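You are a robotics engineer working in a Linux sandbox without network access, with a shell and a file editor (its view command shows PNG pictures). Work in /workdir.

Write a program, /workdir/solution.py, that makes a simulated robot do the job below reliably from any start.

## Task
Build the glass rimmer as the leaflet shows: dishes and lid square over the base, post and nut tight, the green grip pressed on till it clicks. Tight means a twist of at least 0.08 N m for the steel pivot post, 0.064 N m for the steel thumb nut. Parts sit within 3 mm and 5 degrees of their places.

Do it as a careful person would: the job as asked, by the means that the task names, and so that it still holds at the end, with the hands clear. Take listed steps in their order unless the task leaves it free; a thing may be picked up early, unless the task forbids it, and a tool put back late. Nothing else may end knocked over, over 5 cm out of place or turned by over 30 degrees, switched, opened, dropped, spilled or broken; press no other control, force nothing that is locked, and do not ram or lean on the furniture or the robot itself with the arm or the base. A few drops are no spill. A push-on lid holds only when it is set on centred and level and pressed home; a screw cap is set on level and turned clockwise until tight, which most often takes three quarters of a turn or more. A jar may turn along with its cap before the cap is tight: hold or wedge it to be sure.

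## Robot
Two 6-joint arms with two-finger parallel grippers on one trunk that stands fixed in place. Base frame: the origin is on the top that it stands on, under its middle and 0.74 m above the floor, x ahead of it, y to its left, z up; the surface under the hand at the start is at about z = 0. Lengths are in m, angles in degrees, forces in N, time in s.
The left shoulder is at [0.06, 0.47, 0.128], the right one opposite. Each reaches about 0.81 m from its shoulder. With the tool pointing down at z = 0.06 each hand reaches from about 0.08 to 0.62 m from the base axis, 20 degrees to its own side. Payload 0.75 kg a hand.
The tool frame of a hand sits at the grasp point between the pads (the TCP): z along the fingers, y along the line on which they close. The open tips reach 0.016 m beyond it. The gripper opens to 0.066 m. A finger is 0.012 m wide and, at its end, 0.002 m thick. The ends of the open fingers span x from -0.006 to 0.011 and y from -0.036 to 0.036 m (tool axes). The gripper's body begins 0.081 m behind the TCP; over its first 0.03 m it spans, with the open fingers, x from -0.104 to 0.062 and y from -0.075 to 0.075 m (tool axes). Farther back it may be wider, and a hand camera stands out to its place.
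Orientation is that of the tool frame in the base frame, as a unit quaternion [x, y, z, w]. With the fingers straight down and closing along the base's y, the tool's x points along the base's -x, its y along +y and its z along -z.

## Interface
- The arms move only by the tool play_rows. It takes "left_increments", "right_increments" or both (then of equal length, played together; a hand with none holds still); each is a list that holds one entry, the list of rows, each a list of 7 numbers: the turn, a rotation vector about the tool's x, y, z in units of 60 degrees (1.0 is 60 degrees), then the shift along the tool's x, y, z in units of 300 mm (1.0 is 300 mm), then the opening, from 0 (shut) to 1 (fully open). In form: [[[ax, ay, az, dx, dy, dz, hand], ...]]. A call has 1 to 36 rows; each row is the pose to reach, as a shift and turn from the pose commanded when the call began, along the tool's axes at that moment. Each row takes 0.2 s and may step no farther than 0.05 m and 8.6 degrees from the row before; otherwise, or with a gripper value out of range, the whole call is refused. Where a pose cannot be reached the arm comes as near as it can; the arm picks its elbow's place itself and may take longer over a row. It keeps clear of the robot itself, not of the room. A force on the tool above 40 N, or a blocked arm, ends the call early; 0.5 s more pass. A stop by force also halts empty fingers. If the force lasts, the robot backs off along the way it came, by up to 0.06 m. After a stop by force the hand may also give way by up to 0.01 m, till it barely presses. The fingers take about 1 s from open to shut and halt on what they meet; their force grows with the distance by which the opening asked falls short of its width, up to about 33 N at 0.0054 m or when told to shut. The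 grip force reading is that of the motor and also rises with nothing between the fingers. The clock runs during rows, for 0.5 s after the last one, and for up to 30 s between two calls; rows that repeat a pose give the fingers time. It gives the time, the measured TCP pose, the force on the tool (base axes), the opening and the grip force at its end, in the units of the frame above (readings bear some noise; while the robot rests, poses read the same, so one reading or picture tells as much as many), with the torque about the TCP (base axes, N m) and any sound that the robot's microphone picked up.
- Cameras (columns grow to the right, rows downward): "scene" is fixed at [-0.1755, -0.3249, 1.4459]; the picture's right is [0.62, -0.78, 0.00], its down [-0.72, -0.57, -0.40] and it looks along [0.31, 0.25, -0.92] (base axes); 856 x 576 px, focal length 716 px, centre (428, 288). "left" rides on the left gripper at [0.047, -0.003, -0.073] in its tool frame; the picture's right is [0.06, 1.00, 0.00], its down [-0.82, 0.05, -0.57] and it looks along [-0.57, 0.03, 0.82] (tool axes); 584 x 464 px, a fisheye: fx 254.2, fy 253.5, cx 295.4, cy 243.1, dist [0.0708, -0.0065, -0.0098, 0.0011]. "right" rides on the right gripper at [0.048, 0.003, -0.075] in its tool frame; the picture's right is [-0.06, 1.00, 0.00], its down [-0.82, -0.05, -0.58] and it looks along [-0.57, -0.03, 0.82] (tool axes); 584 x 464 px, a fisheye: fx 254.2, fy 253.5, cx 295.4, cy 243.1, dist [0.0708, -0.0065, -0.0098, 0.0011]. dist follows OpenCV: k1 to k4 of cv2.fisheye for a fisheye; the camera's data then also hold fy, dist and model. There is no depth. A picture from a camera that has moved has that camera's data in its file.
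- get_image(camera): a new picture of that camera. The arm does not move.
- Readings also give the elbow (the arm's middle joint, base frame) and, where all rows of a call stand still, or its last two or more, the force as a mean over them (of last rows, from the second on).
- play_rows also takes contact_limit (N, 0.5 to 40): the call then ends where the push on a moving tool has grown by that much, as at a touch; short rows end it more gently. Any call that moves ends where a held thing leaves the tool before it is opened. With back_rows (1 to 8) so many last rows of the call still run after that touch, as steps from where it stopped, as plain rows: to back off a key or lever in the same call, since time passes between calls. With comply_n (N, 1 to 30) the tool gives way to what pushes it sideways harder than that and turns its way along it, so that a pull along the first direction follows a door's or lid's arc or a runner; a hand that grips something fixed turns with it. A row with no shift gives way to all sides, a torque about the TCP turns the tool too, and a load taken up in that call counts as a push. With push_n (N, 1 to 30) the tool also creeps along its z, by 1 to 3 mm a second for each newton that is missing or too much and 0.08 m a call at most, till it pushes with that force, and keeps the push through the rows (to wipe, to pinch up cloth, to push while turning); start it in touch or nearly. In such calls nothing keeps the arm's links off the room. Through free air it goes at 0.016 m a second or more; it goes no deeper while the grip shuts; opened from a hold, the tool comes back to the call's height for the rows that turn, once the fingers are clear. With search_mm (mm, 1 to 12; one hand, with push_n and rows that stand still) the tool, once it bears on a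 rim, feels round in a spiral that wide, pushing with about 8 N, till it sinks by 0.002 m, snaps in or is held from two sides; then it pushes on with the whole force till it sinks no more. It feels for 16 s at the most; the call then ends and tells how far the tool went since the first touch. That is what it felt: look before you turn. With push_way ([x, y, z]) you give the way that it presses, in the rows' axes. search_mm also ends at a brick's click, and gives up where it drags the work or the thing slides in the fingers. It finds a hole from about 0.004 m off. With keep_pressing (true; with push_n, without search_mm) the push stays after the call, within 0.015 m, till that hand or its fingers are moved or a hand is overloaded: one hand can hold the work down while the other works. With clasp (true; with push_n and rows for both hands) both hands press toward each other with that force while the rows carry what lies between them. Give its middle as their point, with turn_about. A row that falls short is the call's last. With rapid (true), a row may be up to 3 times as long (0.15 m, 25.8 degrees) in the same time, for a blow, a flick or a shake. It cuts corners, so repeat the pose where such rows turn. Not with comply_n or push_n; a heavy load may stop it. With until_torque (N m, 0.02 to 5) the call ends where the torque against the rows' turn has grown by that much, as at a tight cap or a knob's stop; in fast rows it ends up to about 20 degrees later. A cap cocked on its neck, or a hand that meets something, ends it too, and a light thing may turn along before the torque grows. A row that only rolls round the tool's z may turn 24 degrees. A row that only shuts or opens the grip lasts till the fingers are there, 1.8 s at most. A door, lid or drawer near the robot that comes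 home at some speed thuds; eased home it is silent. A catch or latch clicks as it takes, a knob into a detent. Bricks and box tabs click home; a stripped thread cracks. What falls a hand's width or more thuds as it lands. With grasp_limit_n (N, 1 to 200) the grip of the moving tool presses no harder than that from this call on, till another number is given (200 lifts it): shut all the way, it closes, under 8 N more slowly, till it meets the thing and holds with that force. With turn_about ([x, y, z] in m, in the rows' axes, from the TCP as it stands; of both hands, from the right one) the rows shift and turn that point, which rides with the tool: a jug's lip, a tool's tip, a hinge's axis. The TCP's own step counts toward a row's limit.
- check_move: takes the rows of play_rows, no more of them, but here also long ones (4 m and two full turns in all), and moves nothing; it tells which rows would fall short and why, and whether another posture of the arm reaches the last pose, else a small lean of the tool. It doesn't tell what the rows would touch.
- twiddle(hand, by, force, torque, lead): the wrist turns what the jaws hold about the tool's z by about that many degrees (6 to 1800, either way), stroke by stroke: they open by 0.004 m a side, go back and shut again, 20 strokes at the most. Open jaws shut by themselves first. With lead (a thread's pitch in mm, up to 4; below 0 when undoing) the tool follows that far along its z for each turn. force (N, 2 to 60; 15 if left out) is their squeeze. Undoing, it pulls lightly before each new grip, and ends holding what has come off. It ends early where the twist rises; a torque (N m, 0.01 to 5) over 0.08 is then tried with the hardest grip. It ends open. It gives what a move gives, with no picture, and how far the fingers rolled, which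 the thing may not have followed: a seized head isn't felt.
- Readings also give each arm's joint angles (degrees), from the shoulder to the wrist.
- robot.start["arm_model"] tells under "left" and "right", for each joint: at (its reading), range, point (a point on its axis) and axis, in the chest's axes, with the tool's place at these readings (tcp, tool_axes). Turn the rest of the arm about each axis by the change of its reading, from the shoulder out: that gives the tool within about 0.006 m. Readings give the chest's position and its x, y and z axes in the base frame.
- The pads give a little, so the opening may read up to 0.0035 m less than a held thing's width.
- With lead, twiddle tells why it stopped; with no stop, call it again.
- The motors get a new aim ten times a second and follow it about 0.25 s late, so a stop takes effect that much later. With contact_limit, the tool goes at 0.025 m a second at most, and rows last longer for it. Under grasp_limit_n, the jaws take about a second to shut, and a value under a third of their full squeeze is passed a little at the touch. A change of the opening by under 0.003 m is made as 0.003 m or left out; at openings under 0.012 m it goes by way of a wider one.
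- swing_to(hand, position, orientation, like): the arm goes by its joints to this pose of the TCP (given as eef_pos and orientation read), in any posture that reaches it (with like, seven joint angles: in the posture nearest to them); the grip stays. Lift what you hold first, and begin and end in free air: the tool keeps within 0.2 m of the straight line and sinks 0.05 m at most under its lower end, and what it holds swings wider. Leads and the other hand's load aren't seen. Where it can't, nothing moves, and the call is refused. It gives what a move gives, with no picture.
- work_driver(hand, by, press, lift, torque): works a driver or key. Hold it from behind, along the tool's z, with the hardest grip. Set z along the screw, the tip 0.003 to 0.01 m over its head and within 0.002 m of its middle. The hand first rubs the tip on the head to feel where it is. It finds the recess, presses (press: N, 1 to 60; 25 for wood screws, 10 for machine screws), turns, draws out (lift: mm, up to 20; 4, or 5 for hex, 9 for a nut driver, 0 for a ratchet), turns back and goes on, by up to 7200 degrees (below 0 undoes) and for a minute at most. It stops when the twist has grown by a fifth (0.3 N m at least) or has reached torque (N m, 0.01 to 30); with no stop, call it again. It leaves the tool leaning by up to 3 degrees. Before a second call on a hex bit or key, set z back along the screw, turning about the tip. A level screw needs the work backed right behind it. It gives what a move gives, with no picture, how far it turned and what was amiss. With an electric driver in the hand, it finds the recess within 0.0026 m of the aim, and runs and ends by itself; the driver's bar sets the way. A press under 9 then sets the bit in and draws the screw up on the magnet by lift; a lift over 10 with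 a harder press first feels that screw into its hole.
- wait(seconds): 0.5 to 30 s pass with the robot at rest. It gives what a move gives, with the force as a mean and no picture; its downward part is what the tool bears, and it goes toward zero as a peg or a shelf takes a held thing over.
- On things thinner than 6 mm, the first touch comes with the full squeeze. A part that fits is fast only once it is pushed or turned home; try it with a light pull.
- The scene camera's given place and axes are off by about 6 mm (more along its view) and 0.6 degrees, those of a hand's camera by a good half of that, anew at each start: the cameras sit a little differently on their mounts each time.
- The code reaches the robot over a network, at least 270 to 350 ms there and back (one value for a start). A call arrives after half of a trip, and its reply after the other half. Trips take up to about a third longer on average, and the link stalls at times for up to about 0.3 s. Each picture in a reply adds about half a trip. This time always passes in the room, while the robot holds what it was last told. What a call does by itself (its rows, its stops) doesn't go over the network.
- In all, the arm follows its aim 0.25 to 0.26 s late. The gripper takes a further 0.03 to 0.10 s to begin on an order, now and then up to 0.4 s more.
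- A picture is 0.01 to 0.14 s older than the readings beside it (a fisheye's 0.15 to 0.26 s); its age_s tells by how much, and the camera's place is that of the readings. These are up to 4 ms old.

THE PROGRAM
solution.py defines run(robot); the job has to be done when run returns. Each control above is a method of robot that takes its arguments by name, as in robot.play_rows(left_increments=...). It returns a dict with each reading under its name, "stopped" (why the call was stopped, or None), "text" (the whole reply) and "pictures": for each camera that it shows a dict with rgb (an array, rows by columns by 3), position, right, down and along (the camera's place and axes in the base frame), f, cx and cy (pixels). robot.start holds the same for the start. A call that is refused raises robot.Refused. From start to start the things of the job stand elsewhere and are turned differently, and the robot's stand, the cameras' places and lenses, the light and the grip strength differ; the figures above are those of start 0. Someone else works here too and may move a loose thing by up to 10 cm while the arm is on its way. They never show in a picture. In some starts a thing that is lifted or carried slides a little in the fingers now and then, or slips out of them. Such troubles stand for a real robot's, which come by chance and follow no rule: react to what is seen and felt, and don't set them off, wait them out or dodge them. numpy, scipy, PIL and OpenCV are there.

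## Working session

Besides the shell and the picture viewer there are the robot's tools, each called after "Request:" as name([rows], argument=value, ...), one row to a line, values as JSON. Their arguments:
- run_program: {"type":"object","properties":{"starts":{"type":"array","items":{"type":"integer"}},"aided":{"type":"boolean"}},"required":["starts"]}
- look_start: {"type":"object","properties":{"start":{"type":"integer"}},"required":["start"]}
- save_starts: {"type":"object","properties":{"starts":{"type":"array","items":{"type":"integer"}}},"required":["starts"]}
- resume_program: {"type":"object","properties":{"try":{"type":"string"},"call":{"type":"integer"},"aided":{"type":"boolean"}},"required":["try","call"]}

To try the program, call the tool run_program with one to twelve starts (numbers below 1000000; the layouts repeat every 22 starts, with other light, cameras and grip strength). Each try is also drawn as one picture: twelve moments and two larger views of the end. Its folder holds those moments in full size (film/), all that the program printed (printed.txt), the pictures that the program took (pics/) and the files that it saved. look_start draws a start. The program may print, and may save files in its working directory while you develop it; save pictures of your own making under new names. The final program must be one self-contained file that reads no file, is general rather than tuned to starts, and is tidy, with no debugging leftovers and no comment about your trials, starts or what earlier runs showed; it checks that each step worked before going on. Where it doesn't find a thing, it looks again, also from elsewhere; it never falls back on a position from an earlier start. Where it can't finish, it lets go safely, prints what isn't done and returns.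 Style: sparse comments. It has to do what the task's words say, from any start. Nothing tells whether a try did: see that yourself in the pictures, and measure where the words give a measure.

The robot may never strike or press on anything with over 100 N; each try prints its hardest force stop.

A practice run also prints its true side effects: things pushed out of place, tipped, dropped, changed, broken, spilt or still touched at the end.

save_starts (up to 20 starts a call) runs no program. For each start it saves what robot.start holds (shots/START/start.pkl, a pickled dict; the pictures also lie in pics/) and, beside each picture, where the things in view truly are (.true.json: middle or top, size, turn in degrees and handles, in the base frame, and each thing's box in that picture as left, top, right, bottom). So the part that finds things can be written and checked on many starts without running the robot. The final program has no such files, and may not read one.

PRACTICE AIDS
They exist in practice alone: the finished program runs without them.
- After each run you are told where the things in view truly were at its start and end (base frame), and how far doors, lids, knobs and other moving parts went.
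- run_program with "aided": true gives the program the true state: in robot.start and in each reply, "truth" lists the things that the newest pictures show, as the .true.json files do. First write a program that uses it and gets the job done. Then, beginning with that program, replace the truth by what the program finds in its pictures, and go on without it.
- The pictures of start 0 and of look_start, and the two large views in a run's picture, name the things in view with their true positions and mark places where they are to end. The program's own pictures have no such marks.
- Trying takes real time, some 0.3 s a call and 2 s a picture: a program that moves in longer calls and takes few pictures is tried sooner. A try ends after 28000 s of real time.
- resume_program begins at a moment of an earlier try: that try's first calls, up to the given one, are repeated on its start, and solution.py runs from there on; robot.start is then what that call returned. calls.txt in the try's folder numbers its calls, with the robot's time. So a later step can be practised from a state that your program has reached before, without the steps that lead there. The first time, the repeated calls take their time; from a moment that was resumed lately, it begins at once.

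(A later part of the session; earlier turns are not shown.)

```bash
cd /workdir && cat src/a_core.py src/b_vision.py src/c_shapes.py
```

```text
"""Builds the glass rimmer with two soft arms, guided by their hand cameras."""
from itertools import product

import numpy as np
import cv2
from scipy import ndimage
from scipy.spatial.distance import cdist
from scipy.spatial.transform import Rotation

EX, EY, EZ = np.eye(3)
DEG = np.pi / 180
AREA = (0.0, 0.62), (-0.62, 0.575)


class Trouble(Exception):
    pass


# ---------------------------------------------------------------- geometry

def rot(vec):
    return cv2.Rodrigues(np.asarray(vec, float))[0]


def rotvec(R):
    return Rotation.from_matrix(R).as_rotvec()


def frame(R=None, p=(0, 0, 0)):
    T = np.eye(4)
    if R is not None:
        T[:3, :3] = R
    T[:3, 3] = p
    return T


def inv(T):
    return frame(T[:3, :3].T, -T[:3, :3].T @ T[:3, 3])


def apply(T, points):
    return np.asarray(points, float) @ T[:3, :3].T + T[:3, 3]


def shifted(T, d):
    return frame(T[:3, :3], T[:3, 3] + d)


def turned(T, vec, about):
    R = rot(vec)
    return frame(R @ T[:3, :3], about + R @ (T[:3, 3] - about))


def norm(v):
    return float(np.linalg.norm(v))


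def unit(v):
    return np.asarray(v, float) / max(norm(v), 1e-12)


def wrap(a):
    return (a + np.pi) % (2 * np.pi) - np.pi


def heading(a):
    return np.array([np.cos(a), np.sin(a), 0.0])


def yaw_of(T):
    return float(np.arctan2(T[1, 0] - T[0, 1], T[0, 0] + T[1, 1]))


def hand_yaw(T):
    return float(np.arctan2(-T[0, 1], T[1, 1]))


def tilt_of(T):
    return float(np.arccos(np.clip(T[2, 2], -1, 1)))


def swing(a, b):
    """The shortest turn that takes direction a to direction b."""
    c = np.cross(a, b)
    return unit(c) * np.arctan2(norm(c), np.dot(a, b))


def upright(p, yaw=0.0):
    return frame(rot(EZ * yaw), p)


def down(p, yaw=0.0, pitch=0.0):
    """Tool pose with the fingers down; the camera looks, and pitch leans them, towards yaw."""
    return frame(rot(EZ * yaw) @ rot(EY * (np.pi - pitch)), p)


def gap(A, B):
    return np.r_[B[:3, 3] - A[:3, 3], rotvec(B[:3, :3] @ A[:3, :3].T)]


def nudged(T, step):
    return frame(rot(step[3:]) @ T[:3, :3], T[:3, 3] + step[:3])


def lever(offset):
    """Takes a small shift and turn at one point to those at another, so far off."""
    L = np.eye(6)
    L[:3, 3:] = np.cross(np.eye(3), offset).T
    return L


def doubts(across, up, tilt, turn):
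    return np.diag([across, across, up, tilt, tilt, turn]) ** 2


class Chain:
    """Kinematics of one arm."""

    JOINTS = [0, 1, 3, 4, 5, 6]

    def __init__(self, start, side):
        model = start["arm_model"][side]
        chest = frame(np.array(start["chest axes"]).T, start["chest position"])
        pick = lambda key: np.array(model[key], float)[self.JOINTS]
        self.zero = pick("at") * DEG
        self.limits = pick("range") * DEG
        self.points = apply(chest, pick("point"))
        self.axes = np.array([unit(chest[:3, :3] @ a) for a in pick("axis")])
        self.tool = chest @ frame(Rotation.from_matrix(np.array(model["tool_axes"]).T).as_matrix(), model["tcp"])
        self.spin = np.sign(self.axes[5] @ self.tool[:3, 2])

    def forward(self, q):
        R, t = np.eye(3), np.zeros(3)
        axes, points = np.empty((6, 3)), np.empty((6, 3))
        for i in range(6):
            axes[i], points[i] = R @ self.axes[i], R @ self.points[i] + t
            R = R @ rot(self.axes[i] * (q[i] - self.zero[i]))
            t = points[i] - R @ self.points[i]
        T = frame(R, t) @ self.tool
        return T, np.vstack([np.cross(axes, T[:3, 3] - points).T, axes.T])

    def inverse(self, T, q):
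        q = np.array(q, float)
        for _ in range(40):
            now, J = self.forward(q)
            e = gap(now, T)
            if np.abs(e).max() < 2e-6:
                return q
            step = np.linalg.solve(J.T @ J + 1e-6 * np.eye(6), J.T @ e)
            q += step * min(1.0, 0.5 / np.abs(step).max())
        return None


# ---------------------------------------------------------------- pictures

class Shot:
    """A fisheye picture. pose is the camera's place; hidden marks pixels that show no scene."""

    def __init__(self, picture):
        self.rgb = np.asarray(picture["rgb"])
        axes = np.array([picture[k] for k in ("right", "down", "along")], float).T
        self.pose = frame(Rotation.from_matrix(axes).as_matrix(), picture["position"])
        self.focal = np.array([picture["f"], picture.get("fy", picture["f"])], float)
        self.centre = np.array([picture["cx"], picture["cy"]], float) - 0.5
        self.dist = np.array(picture["dist"], float) if picture.get("model") == "fisheye" else None
        self.size = np.array(self.rgb.shape[1::-1])
        self.tone = np.sqrt(self.rgb.astype(np.float32) + 6) * 16
        self.hidden = np.zeros(self.rgb.shape[:2], np.uint8)
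        self.layers = {}

    def bend(self, angle):
        a2, k = angle * angle, self.dist
        return angle * (1 + a2 * (k[0] + a2 * (k[1] + a2 * (k[2] + a2 * k[3]))))

    def pixels(self, local):
        if self.dist is None:
            return local[..., :2] / np.maximum(local[..., 2:], 1e-6) * self.focal + self.centre
        r = np.maximum(np.hypot(local[..., 0], local[..., 1]), 1e-9)
        angle = np.minimum(np.arctan2(r, local[..., 2]), 1.5)
        return local[..., :2] * (self.bend(angle) / r)[..., None] * self.focal + self.centre

    def project(self, points):
        return self.pixels(apply(inv(self.pose), points))

    def rays(self, uv):
        m = (np.asarray(uv, float) - self.centre) / self.focal
        r = np.maximum(np.hypot(m[..., 0], m[..., 1]), 1e-9)
        table = np.linspace(0, 1.5, 600)
        angle = np.arctan(r) if self.dist is None else np.interp(r, self.bend(table), table)
        local = np.concatenate([m * (np.sin(angle) / r)[..., None], np.cos(angle)[..., None]], -1)
        return local @ self.pose[:3, :3].T

    def on_level(self, uv, z):
        d, eye = self.rays(uv), self.pose[:3, 3]
        return eye + d * ((z - eye[2]) / np.minimum(d[..., 2], -1e-3))[..., None]

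    def sees(self, uv):
        ij = np.rint(uv).astype(int)
        inside = ((ij >= 2) & (ij < self.size - 2)).all(-1)
        ij = np.clip(ij, 0, self.size - 1)
        return inside & (self.hidden[ij[..., 1], ij[..., 0]] == 0)

    def smooth(self, sigma):
        if sigma not in self.layers:
            self.layers[sigma] = cv2.GaussianBlur(self.tone, (0, 0), sigma)
        return self.layers[sigma]


def sample(image, uv):
    uv = np.asarray(uv, np.float32)
    flat = uv.reshape(-1, 2)
    padded = np.zeros(((len(flat) // 1024 + 1) * 1024, 2), np.float32)
    padded[:len(flat)] = flat
    out = cv2.remap(image, padded.reshape(-1, 1024, 2), None, cv2.INTER_LINEAR, borderMode=cv2.BORDER_REPLICATE)
    return out.reshape(len(padded), -1)[:len(flat)].reshape(uv.shape[:-1] + image.shape[2:])


class Shape:
    """Edges of a part, and the tubes that can hide them, in its own frame."""

    def __init__(self):
        self.edges = np.zeros((0, 7))
        self.rods = []
        self.fillets = []
        self.tubes = []
        self.lug = None

    def add(self, points, tangents, weight):
        rows = np.c_[points, np.broadcast_to(tangents, points.shape), np.full(len(points), weight)]
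        self.edges = np.vstack([self.edges, rows])
        return self

    def circle(self, x, radius, z, n, weight=1.0, arc=(-180, 180), y=0.0):
        a = (arc[0] + (np.arange(n) + 0.5) / n * (arc[1] - arc[0])) * DEG
        c, s = np.cos(a), np.sin(a)
        return self.add(np.c_[x + radius * c, y + radius * s, np.full(n, z)], np.c_[-s, c, 0 * a], weight)

    def line(self, a, b, n, weight=1.0):
        a, b = np.array(a, float), np.array(b, float)
        return self.add(a + (np.arange(n)[:, None] + 0.5) / n * (b - a), unit(b - a), weight)

    def tube(self, x, inner, outer, low, high, n=0, weight=1.0):
        self.tubes.append((x, inner, outer, low, high))
        if n:
            self.rods.append((x, outer, low, high, n, weight))
        return self

    def join(self, other, T):
        """Takes in another shape that stands upright on this one's x axis."""
        x, _, z = T[:3, 3]
        self.add(apply(T, other.edges[:, :3]), other.edges[:, 3:6] @ T[:3, :3].T, other.edges[:, 6])
        self.rods += [(at + x, radius, low + z, high + z, *rest) for at, radius, low, high, *rest in other.rods]
        self.tubes += [(at + x, inner, outer, low + z, high + z) for at, inner, outer, low, high in other.tubes]

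    def with_lug(self):
        self.lug = Shape()
        self.lug.edges = self.edges[(self.edges[:, 0] > 0.062) & (self.edges[:, 2] > 0.001)]
        return self

    def balls(self, size=0.011):
        """Spheres (x, y, z, radius) that stand in for the shape when keeping clear of it."""
        rows = []
        for x, _, outer, low, high in self.tubes:
            if outer > 0.03:
                z = max((low + high) / 2, high - size)
                rows += [(*(heading(a) * (outer - size) + EZ * z), size) for a in np.arange(0, 2 * np.pi, 32 * size)]
            else:
                n = int((high - low) / (2 * outer)) + 1
                rows += [(x, 0, low + (k + 0.5) / n * (high - low), outer) for k in range(n)]
        return np.array(rows)

    def hides(self, points, eye, margin=-0.0004):
        d = eye - points
        dz = np.where(np.abs(d[:, 2]) < 1e-9, 1e-9, d[:, 2])
        flat = np.maximum((d[:, :2] ** 2).sum(1), 1e-12)
        out = np.zeros(len(points), bool)
        for x, inner, outer, low, high in self.tubes:
            ta, tb = (low - margin - points[:, 2]) / dz, (high + margin - points[:, 2]) / dz
            t0, t1 = np.maximum(np.minimum(ta, tb), 0), np.minimum(np.maximum(ta, tb), 1)
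            p = points[:, :2] - (x, 0)
            radius = lambda t: np.hypot(*(p + d[:, :2] * t[:, None]).T)
            nearest = radius(np.minimum(np.maximum(-(p * d[:, :2]).sum(1) / flat, t0), t1))
            farthest = np.maximum(radius(t0), radius(t1))
            out |= (t1 > t0) & (nearest < outer + margin) & (farthest > inner - margin if inner else True)
        return out

    def outline(self, eye):
        rows = [self.edges]
        for x, radius, low, high, n, weight in self.rods:
            dx, dy = eye[0] - x, eye[1]
            half = np.arccos(min(1.0, radius / max(np.hypot(dx, dy), 1e-9)))
            for a in np.arctan2(dy, dx) + np.array([half, -half]):
                block = np.tile([x + radius * np.cos(a), radius * np.sin(a), 0, 0, 0, 1, weight * (half > 0.5)], (n, 1))
                block[:, 2] = low + (np.arange(n) + 0.5) / n * (high - low)
                rows.append(block)
        for middle, radius, low, high in self.fillets:
            block = middle.edges.copy()
            out, view = block[:, :3] * (1, 1, 0) / norm(block[0, :2]), eye - block[:, :3]
            slope = np.arctan(-(view * out).sum(1) / view[:, 2])
            rise = np.clip(slope, low * DEG, high * DEG)
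            block[:, :3] += radius * (np.cos(rise)[:, None] * out + np.sin(rise)[:, None] * EZ)
            block[rise != slope, 6] *= 0.3 * max(0, unit(eye - EZ * 0.03)[2])
            rows.append(block)
        return np.vstack(rows)


def visible_edges(shot, shape, T, blockers=()):
    """Rows of the shape's edges that the camera can see, with their pixels and normals there."""
    eye = shot.pose[:3, 3]
    local_eye = apply(inv(T), eye)
    rows = shape.outline(local_eye)
    world = apply(T, rows[:, :3])
    uv = shot.project(world)
    along = shot.project(world + rows[:, 3:6] @ T[:3, :3].T * 1e-4) - uv
    normal = along[:, ::-1] * (1, -1) / np.maximum(np.linalg.norm(along, axis=1), 1e-12)[:, None]
    keep = (rows[:, 6] > 0) & shot.sees(uv) & ~shape.hides(rows[:, :3], local_eye)
    for other, pose in blockers:
        keep &= ~other.hides(apply(inv(pose), world), apply(inv(pose), eye), 0.001)
    return keep, rows, uv, normal


def edge_peaks(shot, uv, normal, reach):
    """Along each normal, in half pixels: where edges lie, and how far each one is trusted."""
    steps = np.arange(-reach - 1, reach + 1.01, 0.5)
    across = uv[:, None] + steps[None, :, None] * normal[:, None]
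    side = (normal[:, ::-1] * (1, -1))[:, None]
    image = shot.smooth(0.6)
    colour = (sample(image, across) + sample(image, across + side) + sample(image, across - side)) / 3
    strength = np.linalg.norm(colour[:, 2:] - colour[:, :-2], axis=2) * shot.sees(across)[:, 1:-1]
    a, b, c = strength[:, :-2], strength[:, 1:-1], strength[:, 2:]
    peak = (b > a) & (b >= c) & (a > 0) & (c > 0)
    place = steps[2:-2] + 0.25 * (a - c) / np.minimum(a - 2 * b + c, -1e-6) * peak
    return place, peak * (0.6 * b ** 2 / (b ** 2 + 25) + 0.4 * b / (b + 20))


class Fit:
    """A fitted pose, the share of edges that agree with it, and how strongly they pin it."""

    def __init__(self, pose, score=0.0, seen=0.0, information=None, pull=None):
        self.pose, self.score, self.seen, self.information, self.pull = pose, score, seen, information, pull
        self.worth, self.sure = -1.0, False


def refine(shot, shape, T, doubt, prior, blockers=(), scatter=0.0, blurs=(1.2, 0.8)):
    """Moves the pose till the shape's edges lie on the picture's, from many starts so many pixels apart."""
    keep, rows, uv, normal = visible_edges(shot, shape, T, blockers)
    if keep.sum() < 16:
        return Fit(T)
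    weight, uv, normal, world = rows[keep, 6], uv[keep], normal[keep], apply(T, rows[keep, :3])
    slope = ((shot.project(world[:, None] + np.eye(3) * 1e-5) - uv[:, None]) * normal[:, None]).sum(2) / 1e-5
    J = np.c_[slope, np.cross(world - T[:3, 3], slope)]
    outer = (J[:, :, None] * J[:, None]).reshape(-1, 36)
    stiffness, home, reach = np.linalg.inv(doubt), gap(T, prior), 5 + int(4 * scatter)
    place, trust = edge_peaks(shot, uv, normal, reach)
    x = np.zeros((150 if scatter else 1, 6))
    if scatter:
        spread = np.linalg.cholesky(np.linalg.inv(stiffness / 2 + J.T @ J / len(J) / scatter ** 2))
        x[1:] = np.random.default_rng(0).normal(size=x[1:].shape) @ spread.T
    each = np.arange(len(J))
    for blur in blurs:
        merit = trust[:, None] * np.exp(-0.5 * ((place[:, None] - np.arange(-reach, reach + 0.1, 0.5)[:, None]) / blur) ** 2)
        nearest = merit.argmax(2)
        for _ in range(4):
            now = x @ J.T
            k = nearest[each, np.clip(np.rint(2 * (now + reach)).astype(int), 0, 4 * reach)]
            miss = place[each, k] - now
            w = weight * trust[each, k] * np.exp(-0.5 * (miss / blur) ** 2)
            information, pull = (w @ outer).reshape(-1, 6, 6), (w * miss) @ J
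            step = np.linalg.solve(information + stiffness, (pull + (home - x) @ stiffness)[..., None])[..., 0]
            x += step
    worth = w.sum(1) / weight.sum() - 0.002 * (((home - x) @ stiffness) * (home - x)).sum(1)
    i = worth.argmax()
    unmasked = (~shape.hides(rows[:, :3], apply(inv(T), shot.pose[:3, 3])) & (rows[:, 6] > 0)).sum()
    fit = Fit(nudged(T, x[i]), w[i].sum() / weight.sum(), min(1.0, len(J) / unmasked), information[i], pull[i] - information[i] @ step[i])
    fit.worth = worth[i]
    return fit


def sweep(shot, shape, T, moves, sigma, blockers=()):
    """Edge support for each move (shift and turn) of the pose."""
    keep, rows, uv, normal = visible_edges(shot, shape, T, blockers)
    turning = moves[:, 3:].any()
    rows = rows if turning else rows[keep]
    if len(rows) < 8:
        return np.zeros(len(moves))
    turns = (Rotation.from_rotvec(moves[:, 3:]).as_matrix() @ T[:3, :3]).transpose(0, 2, 1)
    world = T[:3, 3] + moves[:, None, :3] + rows[:, :3] @ turns
    at, n = shot.project(world), normal[keep]
    if turning:
        n = (shot.project(world + rows[:, 3:6] @ turns * 1e-4) - at)[..., ::-1] * (1, -1)
        n /= np.maximum(np.linalg.norm(n, axis=2, keepdims=True), 1e-12)
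    return edge_support(shot, at, n, sigma) @ rows[:, 6] / rows[:, 6].sum()


def edge_support(shot, uv, normal, sigma):
    image = shot.smooth(sigma)
    step = lambda d: np.linalg.norm(sample(image, uv + d * sigma) - sample(image, uv - d * sigma), axis=-1)
    strength = np.maximum(step(normal) - 1.5 * step(normal[..., ::-1] * (1, -1)), 0)
    return strength / (strength + 15) * shot.sees(uv)


def closure(shot, shape, T, blockers=()):
    """Edge support in the outline's weakest direction. A strip between two straight edges has none."""
    keep, rows, uv, normal = visible_edges(shot, shape, T, blockers)
    angle = np.arctan2(normal[keep, 1], normal[keep, 0])
    weight = np.cos(angle - np.arange(8)[:, None] * np.pi / 8) ** 16 * rows[keep, 6]
    return float((weight @ edge_support(shot, uv[keep], normal[keep], 1) / (weight.sum(1) + 1e-9)).min())


def lug_support(shot, shape, T):
    """Edge support on the lug or ring that stands out from a round part. A hidden one has none."""
    keep, rows, uv, normal = visible_edges(shot, shape, T)
    lug = (rows[:, 0] > 0.068) & ~shape.hides(rows[:, :3], apply(inv(T), shot.pose[:3, 3]))
    return float(edge_support(shot, uv[keep & lug], normal[keep & lug], 1).sum() / max((keep & lug).sum(), 0.6 * lug.sum(), 1))


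def lattice(*ranges):
    axes = [np.linspace(-r, r, 2 * int(round(r / s)) + 1) for r, s in ranges]
    return np.stack(np.meshgrid(*axes, indexing="ij"), -1).reshape(-1, len(ranges))


# ---------------------------------------------------------------- the gripper and the parts

FULL = 0.066
TIP = np.array([0.003, 0, 0.016])
BLADE = [(-0.002, 0, 0.016), (0.008, 0, 0.016), (0.008, 0.002, 0.016), (-0.027, 0.007, -0.053),
         (0.0185, 0.0052, -0.039), (0.0185, 0.026, -0.039)]
KNUCKLE = [(x, y, z) for y in (0.006, 0.027) for x, z in ((0.0215, -0.041), (0.026, -0.046), (0.026, -0.056), (0.0185, -0.039))]
CARRIAGE = [(x, y, z) for x in (-0.024, 0.021) for y in (0.007, 0.027) for z in (-0.051, -0.08)]


def finger_shape(width):
    s = Shape()
    for side in (1, -1):
        at = lambda x, y, z: (x, side * (y + width / 2), z)
        s.line(at(-0.00254, 0.0002, 0.014), at(-0.02403, 0.00621, -0.045), 24)
        s.line(at(0.00846, 0.00267, 0.014), at(0.01244, 0.01156, -0.006), 16)
        s.line(at(-0.001, 0, 0.016), at(0.007, 0, 0.016), 8)
    return s


def gripper_mask(shot, tool, width):
    mask = np.zeros(shot.rgb.shape[:2], np.uint8)
    pieces = [(np.array(p) + (0, width / 2, 0)) * (1, side, 1) for p in (BLADE, KNUCKLE, CARRIAGE) for side in (1, -1)]
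    t = np.linspace(0, 1, 9)[:, None, None, None]
    for p in pieces:
        uv = shot.project(apply(tool, (p[:, None] * t + p[None] * (1 - t)).reshape(-1, 3)))
        cv2.fillConvexPoly(mask, cv2.convexHull(np.rint(uv).astype(np.int32)), 1)
    v, u = np.indices(mask.shape)
    mask[(np.hypot(u - shot.centre[0], v - shot.centre[1]) > 290) | (v > shot.centre[1] + 175)] = 1
    return cv2.dilate(mask, cv2.getStructuringElement(cv2.MORPH_ELLIPSE, (7, 7)))


RIM, ARM_LENGTH, EYE = 0.06, 0.082, 0.0145
PIVOT = np.array([ARM_LENGTH, 0, 0])


def ring_shape(x, radius, height, arc=180, rods=0):
    """A ring that fits the post. Its bore is chamfered."""
    s = Shape().tube(x, 0.0076, radius, 0.001, height - 0.001, rods).tube(x, 0.0086, radius, 0, height)
    for z, inward in ((0, 0.001), (height, -0.001)):
        s.circle(x, radius, z + 0.2 * inward, 28, 1.3, (-arc, arc))
        s.circle(x, 0.0076, z + inward, 14, 0.6).circle(x, 0.0086, z, 14, 0.6)
    return s


def eye_shape(height):
    s = ring_shape(ARM_LENGTH, EYE, height, 138).tube(0.065, 0, 0.0088, 0, height)
    for z in (0, height):
        for y in (-0.009, 0.009):
            s.line((RIM, y, z), (0.07, y, z), 4)
    return s


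def dish_shape():
    s = eye_shape(0.01).tube(0, 0.057, RIM, 0, 0.022, 4).tube(0, 0, RIM, 0, 0.003)
    return s.circle(0, RIM, 0.022, 90).circle(0, 0.0572, 0.022, 50, 0.6).circle(0, 0.0596, 0, 70, 1, (12, 348))


def lid_shape():
    s = eye_shape(0.007).tube(0, 0, RIM, 0, 0.004).tube(0, 0, 0.0108, 0.004, 0.016, 3, 0.5)
    s.tube(0, 0, 0.0048, 0.016, 0.025, 3, 0.5).circle(0, 0.0042, 0.026, 8, 0.5)
    s.circle(0, 0.0108, 0.016, 16, 0.5).circle(0, 0.0108, 0.004, 16, 0.5)
    return s.circle(0, RIM, 0.004, 90, 1, (12, 348)).circle(0, RIM, 0.0003, 70, 1, (12, 348))


def base_shape():
    s = Shape().circle(0, RIM, 0.026, 90).circle(0, 0.0573, 0.026, 40, 0.5).circle(0, 0.0595, 0, 70, 1, (24, 336))
    s.circle(0, 0.0569, 0.0074, 40, 0.4)
    half, end, corner = 0.019, 0.1, 0.015
    for z in (0, 0.006):
        for side in (-1, 1):
            s.line((RIM, side * half, z), (end - corner, side * half, z), 8)
            s.circle(end - corner, corner, z, 7, 1, (0, 90 * side), side * (half - corner))
        s.line((end, corner - half, z), (end, half - corner, z), 3)
    s.tube(0.081, 0, 0.0185, 0, 0.006).tube(0.068, 0, 0.0185, 0, 0.006)
    s.tube(ARM_LENGTH, 0, 0.004, 0.006, 0.0168, 4).circle(ARM_LENGTH, 0.0035, 0.0173, 10)
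    return s.tube(0, 0.0573, RIM, 0, 0.026, 4).tube(0, 0, RIM, 0, 0.006)


def post_shape():
    s = Shape().tube(0, 0, 0.012, 0, 0.019, 4, 0.5).circle(0, 0.0119, 0, 20, 0.5).circle(0, 0.012, 0.019, 30)
    s.tube(0, 0, 0.007, 0.02, 0.0917, 14, 0.6).circle(0, 0.007, 0.02, 12).circle(0, 0.007, 0.0917, 20)
    s.tube(0, 0, 0.004, 0.093, 0.1056, 4).circle(0, 0.004, 0.1056, 12, 0.6)
    return s.circle(0, 0.0063, 0.093, 14, 0.6).circle(0, 0.003, 0.107, 10, 0.6)


def sponge_shape():
    s = Shape().tube(0, 0.026, 0.052, 0, 0.017, 3).circle(0, 0.052, 0.017, 70).circle(0, 0.0518, 0, 70)
    return s.circle(0, 0.026, 0.017, 35).circle(0, 0.026, 0, 35, 0.5)


def nut_shape():
    s = Shape().tube(0, 0.0043, 0.0147, 0.0035, 0.017, 3, 0.6).tube(0, 0.0043, 0.011, 0, 0.0035)
    s.circle(0, 0.0147, 0.017, 36).circle(0, 0.0147, 0.0035, 36, 0.6).circle(0, 0.011, 0, 20, 0.5)
    return s.circle(0, 0.0043, 0.017, 18).circle(0, 0.0043, 0, 18)


def grip_shape():
    s = Shape().tube(0, 0, 0.014, 0.0034, 0.016, 4).tube(0, 0, 0.011, 0, 0.0195)
    s.fillets = [(Shape().circle(0, 0.01, 0.016, 40), 0.004, 0, 90), (Shape().circle(0, 0.014, 0.0034, 36, 0.8), 0, -50, 0)]
    s.circle(0, 0.014, 0.0034, 12, 0).circle(0, 0.0125, 0.02, 12, 0)
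    return s.circle(0, 0.011, 0, 24, 0.7).circle(0, 0.0052, 0, 14)


# Ranges of log(red / green), log(green / blue) and brightness against the surroundings.
COLOURS = {"black": ((-0.2, 0.2), (-0.4, 0.2), (0, 1.15)), "white": ((-0.15, 0.15), (-0.2, 0.2), (0.8, 9)),
           "pink": ((0.25, 0.72), (-0.45, 0.08), (0.4, 9)), "red": ((0.68, 3), (-0.4, 0.5), (0.1, 9)),
           "yellow": ((-0.1, 0.25), (0.27, 3), (0.4, 9)), "green": ((-3, -0.1), (0.25, 3), (0.1, 9)),
           "brass": ((0.08, 0.7), (0.2, 3), (0.1, 9)), "steel": ((-0.2, 0.2), (-0.35, 0.22), (0.2, 9))}


class Part:
    """A part's measures and what is known of its place. Its frame lies at the middle of its underside."""

    def __init__(self, name, shape, radius, height, core, seat):
        self.name, self.shape, self.radius, self.height, self.seat = name, shape, radius, height, seat
        self.colour, self.kind = name.split()
        self.core = Shape().circle(0, *core, 24).edges[:, :3]
        self.eyed, self.small, self.soft = self.kind in ("base", "dish", "lid"), radius < 0.03, self.kind == "sponge"
        self.balls, self.beads = shape.balls(), shape.balls(0.002)
        self.middle = EZ * (0.018 if self.kind == "post" else height / 2 if self.small else height)
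        self.pose = self.hold = None
        self.lost, self.fitted, self.done, self.seen = True, False, False, False
        if self.eyed:
            shape.with_lug()


def rimmer_parts():
    """The parts in the leaflet's order, each with the height at which it sits in the end."""
    dish = lambda colour, seat: Part(f"{colour} dish", dish_shape(), RIM, 0.022, (0.04, 0.002), seat)
    spacer = lambda seat: Part("brass spacer", ring_shape(0, 0.013, 0.012, rods=3), 0.013, 0.012, (0.0103, 0.007), seat)
    return [Part("black base", base_shape(), RIM, 0.026, (0.04, 0.004), 0),
            Part("steel post", post_shape(), 0.012, 0.107, (0.0095, 0.019), 0.0075),
            Part("yellow sponge", sponge_shape(), 0.052, 0.017, (0.039, 0.01), 0.006),
            dish("white", 0.026), spacer(0.036), dish("pink", 0.048), spacer(0.058), dish("red", 0.07), spacer(0.08),
            Part("black lid", lid_shape(), RIM, 0.004, (0.04, 0.002), 0.092),
            Part("steel nut", nut_shape(), 0.0147, 0.017, (0.009, 0.015), 0.101),
            Part("green grip", grip_shape(), 0.0137, 0.02, (0.008, 0.01), 0.108)]
```

```bash
cd /workdir && cat src/d_arm.py src/e_map.py src/f_find.py
```

```text
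# ---------------------------------------------------------------- the arms

class Arm:
    """One soft arm. Poses are true ones: the readings, corrected by what the camera has shown."""

    STIFFNESS = np.array([45, 260, 230, 10, 37, 10])

    def __init__(self, robot, side):
        self.robot, self.side = robot, side
        self.chain = Chain(robot.start, side)
        self.errors = np.zeros(16)
        self.sign = 1 if side == "left" else -1
        self.mount = self.held = None
        self.clicked = False
        self.read(robot.start)
        self.command, self.grip = self.q.copy(), min(1.0, self.width / FULL)
        self.sag = np.array([-0.1, -0.6, -0.1, 0.5, 0, -0.2]) * DEG
        self.play = np.array([0.35, 0.7, 0.35, 0.15, 0.25, 0.25]) * DEG
        self.unsure = np.ones(6, bool)

    def read(self, reply):
        get = lambda key: reply[f"{self.side}_{key}"]
        self.reading = frame(Rotation.from_quat(get("orientation")).as_matrix(), get("eef_pos"))
        rough = np.array(get("joint angles"))[Chain.JOINTS] * DEG
        fine = self.chain.inverse(self.reading, rough)
        self.q = rough if fine is None or np.abs(fine - rough).max() > DEG else fine
        self.width, self.force, self.reply = get("grip_width"), np.array(get("force")), reply

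    def influence(self, q):
        """How offsets, bending under gravity and passing errors change each joint's angle."""
        T, J = self.chain.forward(q)
        moment = lambda back: -(J[2] + np.cross(J[3:].T, -back * T[:3, 2])[:, 2])
        hand, wrist = moment(0.1), moment(0.2)
        load = np.r_[0, (hand[1:3] + wrist[1:3]) / 2, hand[3:5], 0]
        return np.c_[np.eye(6), np.diag(load)[:, 1:5], np.eye(6)]

    def true_joints(self, q):
        return q + self.influence(q) @ self.errors

    def tool(self, q=None):
        return self.chain.forward(self.true_joints(self.q if q is None else q))[0]

    def solve(self, T, guess=None, margin=3 * DEG):
        """Joint readings that put the tool at T, or None."""
        if guess is None:
            out = T[:3, 3] - 0.2 * T[:3, 2] - self.chain.points[0]
            guess = np.array([np.arctan2(out[1], out[0]) * self.chain.axes[0][2], 0.2, 1.5, 0, 1.5, 0])
            guess[5] = rotvec(self.chain.forward(guess)[0][:3, :3].T @ T[:3, :3])[2] * self.chain.spin
            guess = self.chain.inverse(T, guess)
            if guess is None:
                return None
            guess = wrap(guess)
        true = self.chain.inverse(T, guess)
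        if true is None:
            return None
        q = true - self.influence(true - self.influence(true) @ self.errors) @ self.errors
        inside = (q > self.chain.limits[:, 0] + margin).all() and (q < self.chain.limits[:, 1] - margin).all()
        return q if inside and q[4] > 9 * DEG + margin and abs(q[3]) < 80 * DEG else None

    def may_go(self, T):
        """Close to the arm's own foot, asks the robot whether it would go there."""
        inward = (self.chain.points[0] - T[:3, 3]) * (1, 1, 0)
        if norm(inward) > 0.25:
            return True
        goal = shifted(self.chain.forward(self.solve(T) + self.sag)[0], 0.006 * unit(inward))
        rows = [self.row(inv(self.chain.forward(self.command)[0]) @ goal)]
        return "no clear posture" not in self.robot.check_move(**{f"{self.side}_increments": [rows]})["text"]

    def row(self, move):
        return [float(v) for v in (*rotvec(move[:3, :3]) / DEG / 60, *move[:3, 3] / 0.3, self.grip)]

    def play_rows(self, rows, **options):
        self.read(self.robot.play_rows(**{f"{self.side}_increments": [rows]}, **options))
        heard = [line for line in self.reply["text"].split("\n") if line.startswith("heard")]
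        self.clicked |= any("snap" in line or "click" in line for line in heard)
        if self.reply["stopped"]:
            self.lose_command()
            raise Trouble(f"the {self.side} arm stopped: {self.reply['stopped']}")

    def send(self, commands, **options):
        """Plays joint commands as rows of the tool."""
        poses, last = [], self.command
        for c in commands:
            step = gap(self.chain.forward(last)[0], self.chain.forward(c)[0])
            n = int(max(norm(step[:3]) / 0.045, norm(step[3:]) / (8.2 * DEG))) + 1
            poses += [last + (c - last) * (k + 1) / n for k in range(n)]
            last = c
        for i in range(0, len(poses), 36):
            origin = inv(self.chain.forward(self.command)[0])
            self.play_rows([self.row(origin @ self.chain.forward(c)[0]) for c in poses[i:i + 36]], **options)
            self.command = poses[i:i + 36][-1]

    def rolled(self):
        return self.command[5] * self.chain.spin

    def roll(self, angle):
        """Turns the last joint alone, clockwise as seen from above. Returns the torque against it."""
        turns = np.linspace(0, angle, int(abs(angle) / (23 * DEG)) + 2)[1:] / DEG / 60
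        self.play_rows([[0, 0, float(a), 0, 0, 0, self.grip] for a in turns])
        self.command = self.command + np.eye(6)[5] * angle * self.chain.spin
        return self.reply[f"{self.side}_wrist_torque"][2]

    def lose_command(self):
        self.command = self.q.copy()
        self.unsure[:] = True

    def follow(self, path):
        """Leads each joint along the path by as much as its friction makes it trail."""
        lead, last, commands = self.command - self.q, self.q, []
        way, run = np.zeros(6), np.zeros(6)
        while len(commands) < len(path) or np.abs(wanted - lead).max() > 1e-4:
            q = path[min(len(commands), len(path) - 1)]
            moving = np.abs(q - last) > 0.002 * DEG
            run = np.where(moving & (np.sign(q - last) != way), 0, run) + np.abs(q - last)
            way = np.where(moving, np.sign(q - last), way)
            wanted = np.where(way != 0, self.sag + way * self.play, lead)
            lead = lead + np.clip(wanted - lead, -0.35 * DEG, 0.35 * DEG)
            commands.append(q + lead)
            last = q
        before = self.q
        self.send(commands)
        return way * ((np.abs(self.q - before) > 0.15 * DEG) & (run > 0.15 * DEG))

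    def learn(self, way):
        surprise = np.clip(self.command - self.q - self.sag - way * self.play, -2 * DEG, 2 * DEG) * np.abs(way)
        self.sag += surprise * np.where(self.unsure, 0.9, 0.4)
        self.play = np.clip(self.play + 0.15 * way * surprise * ~self.unsure, 0.05 * DEG, 1.1 * DEG)
        self.unsure &= way == 0

    def line(self, goal, speed, point=(0, 0, 0), begin=None):
        """Joint readings that take a point which rides with the tool to the goal, in an arc round the shoulder."""
        begin = self.q if begin is None else begin
        step = gap(self.tool(begin), goal)
        end = self.solve(goal, begin, 0) if norm(step[:3]) < 0.12 and norm(step[3:]) < 15 * DEG else None
        end = self.solve(goal) if end is None else end
        if end is None:
            raise Trouble(f"the {self.side} arm can't reach {np.round(goal[:3, 3], 2)}")
        a, b = (apply(T, point) - self.chain.points[0] for T in (self.tool(begin), goal))
        n = int(1.5 * max(norm(b - a) / (0.2 * speed), np.abs(end - begin).max() / (7.5 * DEG))) + 3
        a, b = (np.array([np.arctan2(p[1], p[0]), norm(p[:2]), p[2]]) for p in (a, b))
        path = []
        for t in (1 - np.cos(np.linspace(0, np.pi, n + 1)[1:-1])) / 2:
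            guess, (angle, radius, z) = begin + t * (end - begin), a + t * (b - a)
            R = self.tool(guess)[:3, :3]
            q = self.solve(frame(R, self.chain.points[0] + heading(angle) * radius + EZ * z - R @ point), guess)
            path.append(guess if q is None else q)
        return path + [end]

    def move(self, goal, speed=0.2, point=(0, 0, 0)):
        for _ in range(3):
            way = self.follow(self.line(goal, speed, point))
            miss = gap(self.tool(), goal)
            if norm(miss[:3]) < 0.02 and norm(miss[3:]) < 6 * DEG:
                return self.learn(way)
            self.command = self.q + self.sag + way * self.play
            self.unsure[:] = True
        raise Trouble(f"the {self.side} arm doesn't get to {np.round(goal[:3, 3], 2)}")

    def rise(self, height, speed=0.06):
        self.move(shifted(self.tool(), EZ * height), speed)

    def push(self, goal, speed=0.02):
        """Goes towards the goal, expecting that something may be in the way."""
        self.follow(self.line(goal, speed))

    def creep(self, shift):
        """Goes on a little the way it was going."""
        step = np.linalg.solve(self.chain.forward(self.q)[1], np.r_[shift, 0, 0, 0])
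        self.send([self.command + step / 2, self.command + step])

    def press(self):
        """Bears straight down, harder and harder till something clicks, leading each joint by what its load needs."""
        rest = self.command
        for force in (7, 13, 18, 22, 25, 28, 31):
            if self.clicked or norm(self.force) > 35:
                break
            lead = force * self.chain.forward(self.q)[1][2] / self.STIFFNESS
            self.send(np.linspace(self.command, rest - lead, 4)[1:])
        self.send(np.linspace(self.command, rest, 5)[1:])

    def settle(self, goal, across=0.0007, height=0.0015, lean=0.8 * DEG, point=(0, 0, 0)):
        """Closes the last millimetres, moving as few joints as will do, since each one sticks and slips."""
        scale = np.array([across, across, height, lean, lean, lean])
        jitter = np.array([0.05, 0.15, 0.2, 0.2, 0.15, 0.2]) * DEG
        creep = np.zeros(6)
        for _ in range(8):
            T, J = self.chain.forward(self.true_joints(self.q))
            L = lever(T[:3, :3] @ point) / scale[:, None]
            miss, J = L @ gap(T, goal), L @ J
            if max(norm(miss[:2]), abs(miss[2]), norm(miss[3:5]), abs(miss[5])) < 1:
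                return True
            plans = []
            for code in range(1, 64):
                use = np.array([code >> j & 1 for j in range(6)], bool)
                step = np.zeros(6)
                step[use] = np.linalg.lstsq(J[:, use], miss, rcond=None)[0]
                plans.append((norm(miss - J @ step) ** 2 + norm(J[:, use] * jitter[use]) ** 2, code, step))
            step = min(plans)[2]
            way, before = np.sign(step), self.q
            lead = self.sag + way * (self.play - 0.05 * DEG)
            held = self.command - self.q
            lead = np.where((creep == way) & (way * (held - lead) > -np.abs(step)), held - 0.5 * step + way * 0.05 * DEG, lead)
            target = np.where(way != 0, self.q + step + lead, self.command)
            n = int(np.clip(np.abs(target - self.command).max() / (0.3 * DEG), 2, 8))
            begin = self.command
            self.send([begin + (target - begin) * np.sin(np.pi / 2 * (k + 1) / n) for k in range(n)])
            moved = way * (self.q - before) > 0.1 * DEG
            creep = way * ~moved
            self.learn(way * moved)
        return False

    def open(self, width):
        if abs(width - self.grip * FULL) > 0.001:
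            self.grip = float(np.clip(width / FULL, 0, 1))
            self.send([self.command] * int(2 + 5 * abs(width - self.width) / FULL))

    def shut(self, force=200):
        self.grip = 0.0
        self.send([self.command] * 4, grasp_limit_n=force)

    def picture(self):
        return self.robot.get_image(camera=self.side)["pictures"][self.side]


# ---------------------------------------------------------------- where things are

class Map:
    """A Kalman filter over the errors of both arms and the poses of the parts."""

    PASSING = np.array([0.1, 0.1, 0.15, 0.25, 0.25, 0.25]) * DEG

    def __init__(self, arms, parts):
        self.arms, self.parts = arms, parts
        for i, arm in enumerate(arms):
            arm.slot = np.arange(19) + 19 * i
        for i, part in enumerate(parts):
            part.slot = np.arange(6) + 19 * len(arms) + 6 * i
        doubt = np.r_[np.array([1.3, 1.2, 1, 2.5, 2, 2.8]) * DEG, [0.03] * 4, self.PASSING, [0.3 * DEG] * 3]
        self.P = np.diag(np.r_[np.tile(doubt, len(arms)), np.ones(6 * len(parts))] ** 2)
        self.last = {a.side: a.q for a in arms}

    def fit_mount(self, arm, picture):
        """Finds how the camera sits on the hand from the outline of the open fingers."""
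        shot, shape = Shot(picture), finger_shape(arm.width)
        shot.pose = inv(arm.reading) @ shot.pose
        moves = np.pad(lattice((0.012, 0.0015), (0.009, 0.0015), (0.015, 0.0015)), ((0, 0), (0, 3)))
        rough = frame(None, moves[sweep(shot, shape, np.eye(4), moves, 2).argmax(), :3])
        fit = search(shot, shape, rough, np.diag([0.003] * 3 + [0.004] * 3) ** 2)
        arm.mount = inv(fit.pose) @ shot.pose
        return fit.score > 0.75

    def shoot(self, arm):
        shot = Shot(arm.picture())
        kept = 0.98 * np.exp(-norm(arm.q - self.last[arm.side]) / (120 * DEG))
        self.last[arm.side], i = arm.q, arm.slot[10:16]
        arm.errors[10:] *= kept
        self.P[i] *= kept
        self.P[:, i] *= kept
        self.P[i, i] += (1 - kept ** 2) * self.PASSING ** 2
        shot.arm, shot.pose = arm, arm.tool() @ arm.mount
        shot.hidden = gripper_mask(shot, arm.tool(), arm.width)
        if arm.held:
            arm.held.pose = arm.tool() @ arm.held.hold
        return shot

    def put(self, part, pose, doubt, fitted=False):
        """Starts a part's estimate afresh. A fitted part rides with the base, and its doubt is relative to that."""
        self.carry(part, pose)
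        part.lost, part.fitted = False, fitted
        self.P[part.slot], self.P[:, part.slot] = 0, 0
        self.loosen(part, doubt)

    def carry(self, part, pose):
        for other in self.parts:
            if other.fitted and part is self.parts[0]:
                other.pose = pose @ inv(part.pose) @ other.pose
        part.pose = pose

    def loosen(self, part, doubt):
        self.P[np.ix_(part.slot, part.slot)] += doubt

    def link(self, arm, part):
        """How each unknown moves the part as the arm's camera sees it."""
        point, base = part.pose[:3, 3], self.parts[0]
        T, J = arm.chain.forward(arm.true_joints(arm.q))
        mount = np.vstack([np.cross(T[:3, :3].T, T[:3, 3] - apply(T, TIP)).T, T[:3, :3]])
        H = np.zeros((6, len(self.P)))
        H[:, arm.slot] = -lever(point - T[:3, 3]) @ np.c_[J @ arm.influence(arm.q), mount]
        H[:, part.slot] = np.eye(6)
        if part.fitted:
            H[:, base.slot] = lever(point - base.pose[:3, 3])
        return H

    def doubt(self, arm, part):
        H = self.link(arm, part)
        return 1.5 * H @ self.P @ H.T + doubts(0.001, 0.001, DEG, DEG)

    def own_doubt(self, part):
        return 1.5 * self.P[np.ix_(part.slot, part.slot)] * part.fitted + doubts(0.0005, 0.0005, 0.3 * DEG, 0.3 * DEG)

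    def absorb(self, shot, part, fit):
        """Takes in a fit of the part. Edges are never quite true, least of all for a small thing's distance."""
        H = self.link(shot.arm, part)
        ray = fit.pose[:3, 3] - shot.pose[:3, 3]
        size = max(part.radius, 0.3 * part.height)
        floor = np.diag([0.0002] * 3 + [0.0035 * norm(ray) / size] * 3) ** 2
        floor[:3, :3] += np.outer(ray, ray) * (0.4 * norm(ray) / (size * shot.focal[0])) ** 2
        soften = np.linalg.inv(np.eye(6) + fit.information @ floor)
        information = soften @ fit.information
        evidence = soften @ (fit.information @ gap(part.pose, fit.pose) + fit.pull)
        gain = self.P @ H.T @ np.linalg.inv(np.eye(6) + information @ H @ self.P @ H.T)
        self.P = self.P - gain @ information @ H @ self.P
        self.P = (self.P + self.P.T) / 2
        self.shift(gain @ evidence)
        shot.pose = shot.arm.tool() @ shot.arm.mount
        if shot.arm.held:
            shot.arm.held.pose = shot.arm.tool() @ shot.arm.held.hold

    def shift(self, step):
        for arm in self.arms:
            d = step[arm.slot]
            arm.errors += d[:16]
            arm.mount = turned(arm.mount, d[16:], TIP)
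        for part in self.parts:
            if part.pose is not None:
                self.carry(part, nudged(part.pose, step[part.slot]))


# ---------------------------------------------------------------- finding parts in a picture

GOOD, FAIR, FAINT = 0.47, 0.42, 0.27


def search(shot, shape, T, doubt, blockers=(), starts=2):
    """Tries the shape all over the range of doubt round T and refines the best guesses."""
    spread, axes = np.linalg.eigh(doubt[:3, :3])
    pixel = norm(T[:3, 3] - shot.pose[:3, 3]) / shot.focal[0]
    reach = np.clip(3 * np.sqrt(spread), 1e-5, 0.03)
    step = max(2.5 * pixel, (reach.prod() / 250) ** (1 / 3))
    moves = lattice(*[(r, step) if r > step / 2 else (0, 1) for r in reach]) @ axes.T
    support = sweep(shot, shape, T, np.pad(moves, ((0, 0), (0, 3))), float(np.clip(round(0.7 * step / pixel), 2, 5)), blockers)
    fits = []
    for _ in range(starts):
        i = support.argmax()
        if support[i] >= 0:
            fits.append(refine(shot, shape, shifted(T, moves[i]), doubt, T, blockers, 2, (2.5, 1.4, 0.8)))
            support[np.linalg.norm(moves - moves[i], axis=1) < max(1.5 * step, 6 * pixel)] = -1
    fit = max(fits, key=lambda f: f.worth)
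    if shape.lug and doubt[5, 5] > (2 * DEG) ** 2:
        spins = lattice((min(np.pi, 3 * doubt[5, 5] ** 0.5), 2 * DEG)) * fit.pose[:3, 2]
        best = spins[sweep(shot, shape.lug, fit.pose, np.c_[0 * spins, spins], 2, blockers).argmax()]
        fits = fit, refine(shot, shape, nudged(fit.pose, np.r_[0, 0, 0, best]), doubt, T, blockers, 2, (2.5, 1.4, 0.8))
        fit = max(fits, key=lambda f: f.worth)
    fit = refine(shot, shape, fit.pose, doubt, T, blockers, 1.2)
    return refine(shot, shape, fit.pose, doubt, T, blockers)


def likeliest(shot, shape, poses, blockers):
    def support(T):
        keep, rows, uv, normal = visible_edges(shot, shape, T, blockers)
        return keep.any() and edge_support(shot, uv[keep], normal[keep], 2) @ rows[keep, 6] / (rows[keep, 6].sum() + 10)
    return max(poses, key=support)


def has_colour(shot, part, T):
    uv = shot.project(apply(T, part.core))
    uv = uv[shot.sees(uv)]
    if len(uv) < 6:
        return False
    r, g, b = np.median(sample(shot.rgb, uv), axis=0) + 4.0
    usual = np.median(shot.rgb[::8, ::8].mean(2)[shot.hidden[::8, ::8] == 0]) + 4
    values = np.log(r / g), np.log(g / b), (r + g + b) / 3 / usual
    return all(low <= v <= high for v, (low, high) in zip(values, COLOURS[part.colour]))


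def hollowness(shot, part, T):
    """How much darker the middle of the end that faces the camera is than the rest of that end."""
    face = part.height * (apply(inv(T), shot.pose[:3, 3])[2] > part.height / 2)
    rings = shot.project(apply(T, [Shape().circle(0, r, face, 12).edges[:, :3] for r in (0.0015, 0.008)]))
    bore, around = sample(shot.rgb, rings).mean(2) + 8
    return (1 - np.median(bore) / np.percentile(around, 15)) * shot.sees(rings).all()


def unmistakable(shot, part, fit, blockers):
    """Whether the fit shows what tells the part from lookalikes: the nut's dark bore, a lug, a closed outline."""
    if part.kind == "nut":
        return hollowness(shot, part, fit.pose) > 0.41
    if part.eyed:
        return fit.score > GOOD and lug_support(shot, part.shape, fit.pose) > (0.37 if part.kind == "lid" else 0.3)
    return fit.score > GOOD and closure(shot, part.shape, fit.pose, blockers) > (0.17 if part.kind == "post" else 0.24 * part.small)


def round_spots(shot, z, radii, step, blur):
    """Pixels at the middles of round outlines of these radii, seen as from straight above level z."""
    eye = shot.pose[:3, 3]
    reach = 1.3 * (eye[2] - z) + radii[-1]
    x, y = (np.arange(max(low, c - reach), min(high, c + reach), step) for c, (low, high) in zip(eye, AREA))
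    if min(len(x), len(y)) < 20:
        return []
    uv = shot.project(np.stack(np.broadcast_arrays(x[:, None], y[None], z), -1))
    flat, seen = sample(shot.smooth(0.6), uv), cv2.erode(shot.sees(uv).astype(np.float32), np.ones((3, 3)))
    slope = cv2.Sobel(flat, -1, 0, 1, scale=0.25) + 1j * cv2.Sobel(flat, -1, 1, 0, scale=0.25)
    field = (slope ** 2).sum(2)
    field *= seen / (np.abs(field) + 80)
    n = int((radii[-1] + 2 * blur) / step)
    offset = np.arange(-n, n + 1)[:, None] + 1j * np.arange(-n, n + 1)
    gather = lambda image, kernel: cv2.filter2D(image.astype(np.float32), -1, kernel.astype(np.float32), borderType=0)
    best = np.zeros(seen.shape, np.float32)
    for radius in radii:
        ring = np.exp(-0.5 * ((np.abs(offset) * step - radius) / blur) ** 2)
        ring /= ring.sum()
        twice = ring * np.exp(2j * np.angle(offset))
        along = gather(field.real, twice.real) + gather(field.imag, twice.imag)
        best = np.maximum(best, along / np.maximum(gather(seen, ring), 0.75))
    peaks = (best > 0.1) & (best == ndimage.maximum_filter(best, int(1.2 * radii[0] / step)))
    return list(uv[peaks][np.argsort(-best[peaks])][:14])


def lowest(part, pose):
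    return apply(pose, part.shape.edges[:, :3])[:, 2].min()


def postures(part):
    """The ways in which a part may lie: flat, leaning on something, on its side or on its head."""
    moved = part.pose is not None
    leans = {"base": [], "grip": [(90, 12)], "post": [(92, 24)] + [(68, 24), (110, 24)] * moved,
             "spacer": [(28, 8), (52, 10), (88, 12)], "nut": [(28, 8), (52, 10), (88, 12), (180, 1)],
             }.get(part.kind, [(13, 8), (26, 10)] * moved)
    return [np.eye(3)] + [rot(heading(2 * np.pi * k / n) * tilt * DEG) for tilt, n in leans for k in range(n)]


def recognise(shot, part, uv, ground, blockers=(), thorough=False):
    """Fits of the part with its middle at about that pixel, the best first."""
    def resting(R):
        T = frame(R, -R @ part.middle)
        lift = part.middle[2] * R[2, 2] + part.radius * norm(R[:2, 2]) if part.eyed else -lowest(part, T)
        return shifted(T, shot.on_level(uv, ground + lift - 0.006 * norm(R[:2, 2])))

    def best_shift(T):
        moves = np.pad(lattice((0.005, 0.0017), (0.005, 0.0017)), ((0, 0), (0, 4)))
        support = sweep(shot, part.shape, T, moves, 1.5, blockers)
        return support.max(), shifted(T, moves[support.argmax(), :3])

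    def fitted(T, tilt):
        fit = search(shot, part.shape, T, doubts(0.003, 0.005, tilt, 2 if part.eyed else tilt), blockers, 1)
        fit.sure = unmistakable(shot, part, fit, blockers)
        fit.worth += 0.15 * fit.sure
        return fit

    flat, *others = map(resting, postures(part))
    if not has_colour(shot, part, flat):
        return []
    fits = [fitted(best_shift(flat)[1], 2.5 * DEG)]
    fits[0].worth += 0.04
    if thorough or not fits[0].sure:
        fits += [fitted(T, 9 * DEG) for _, T in sorted(map(best_shift, others), key=lambda t: -t[0])[:5 if thorough or part.kind == "nut" else 2]]
    return sorted([f for f in fits if f.score > FAIR and f.seen > 0.55 and has_colour(shot, part, f.pose)], key=lambda f: -f.worth)
```

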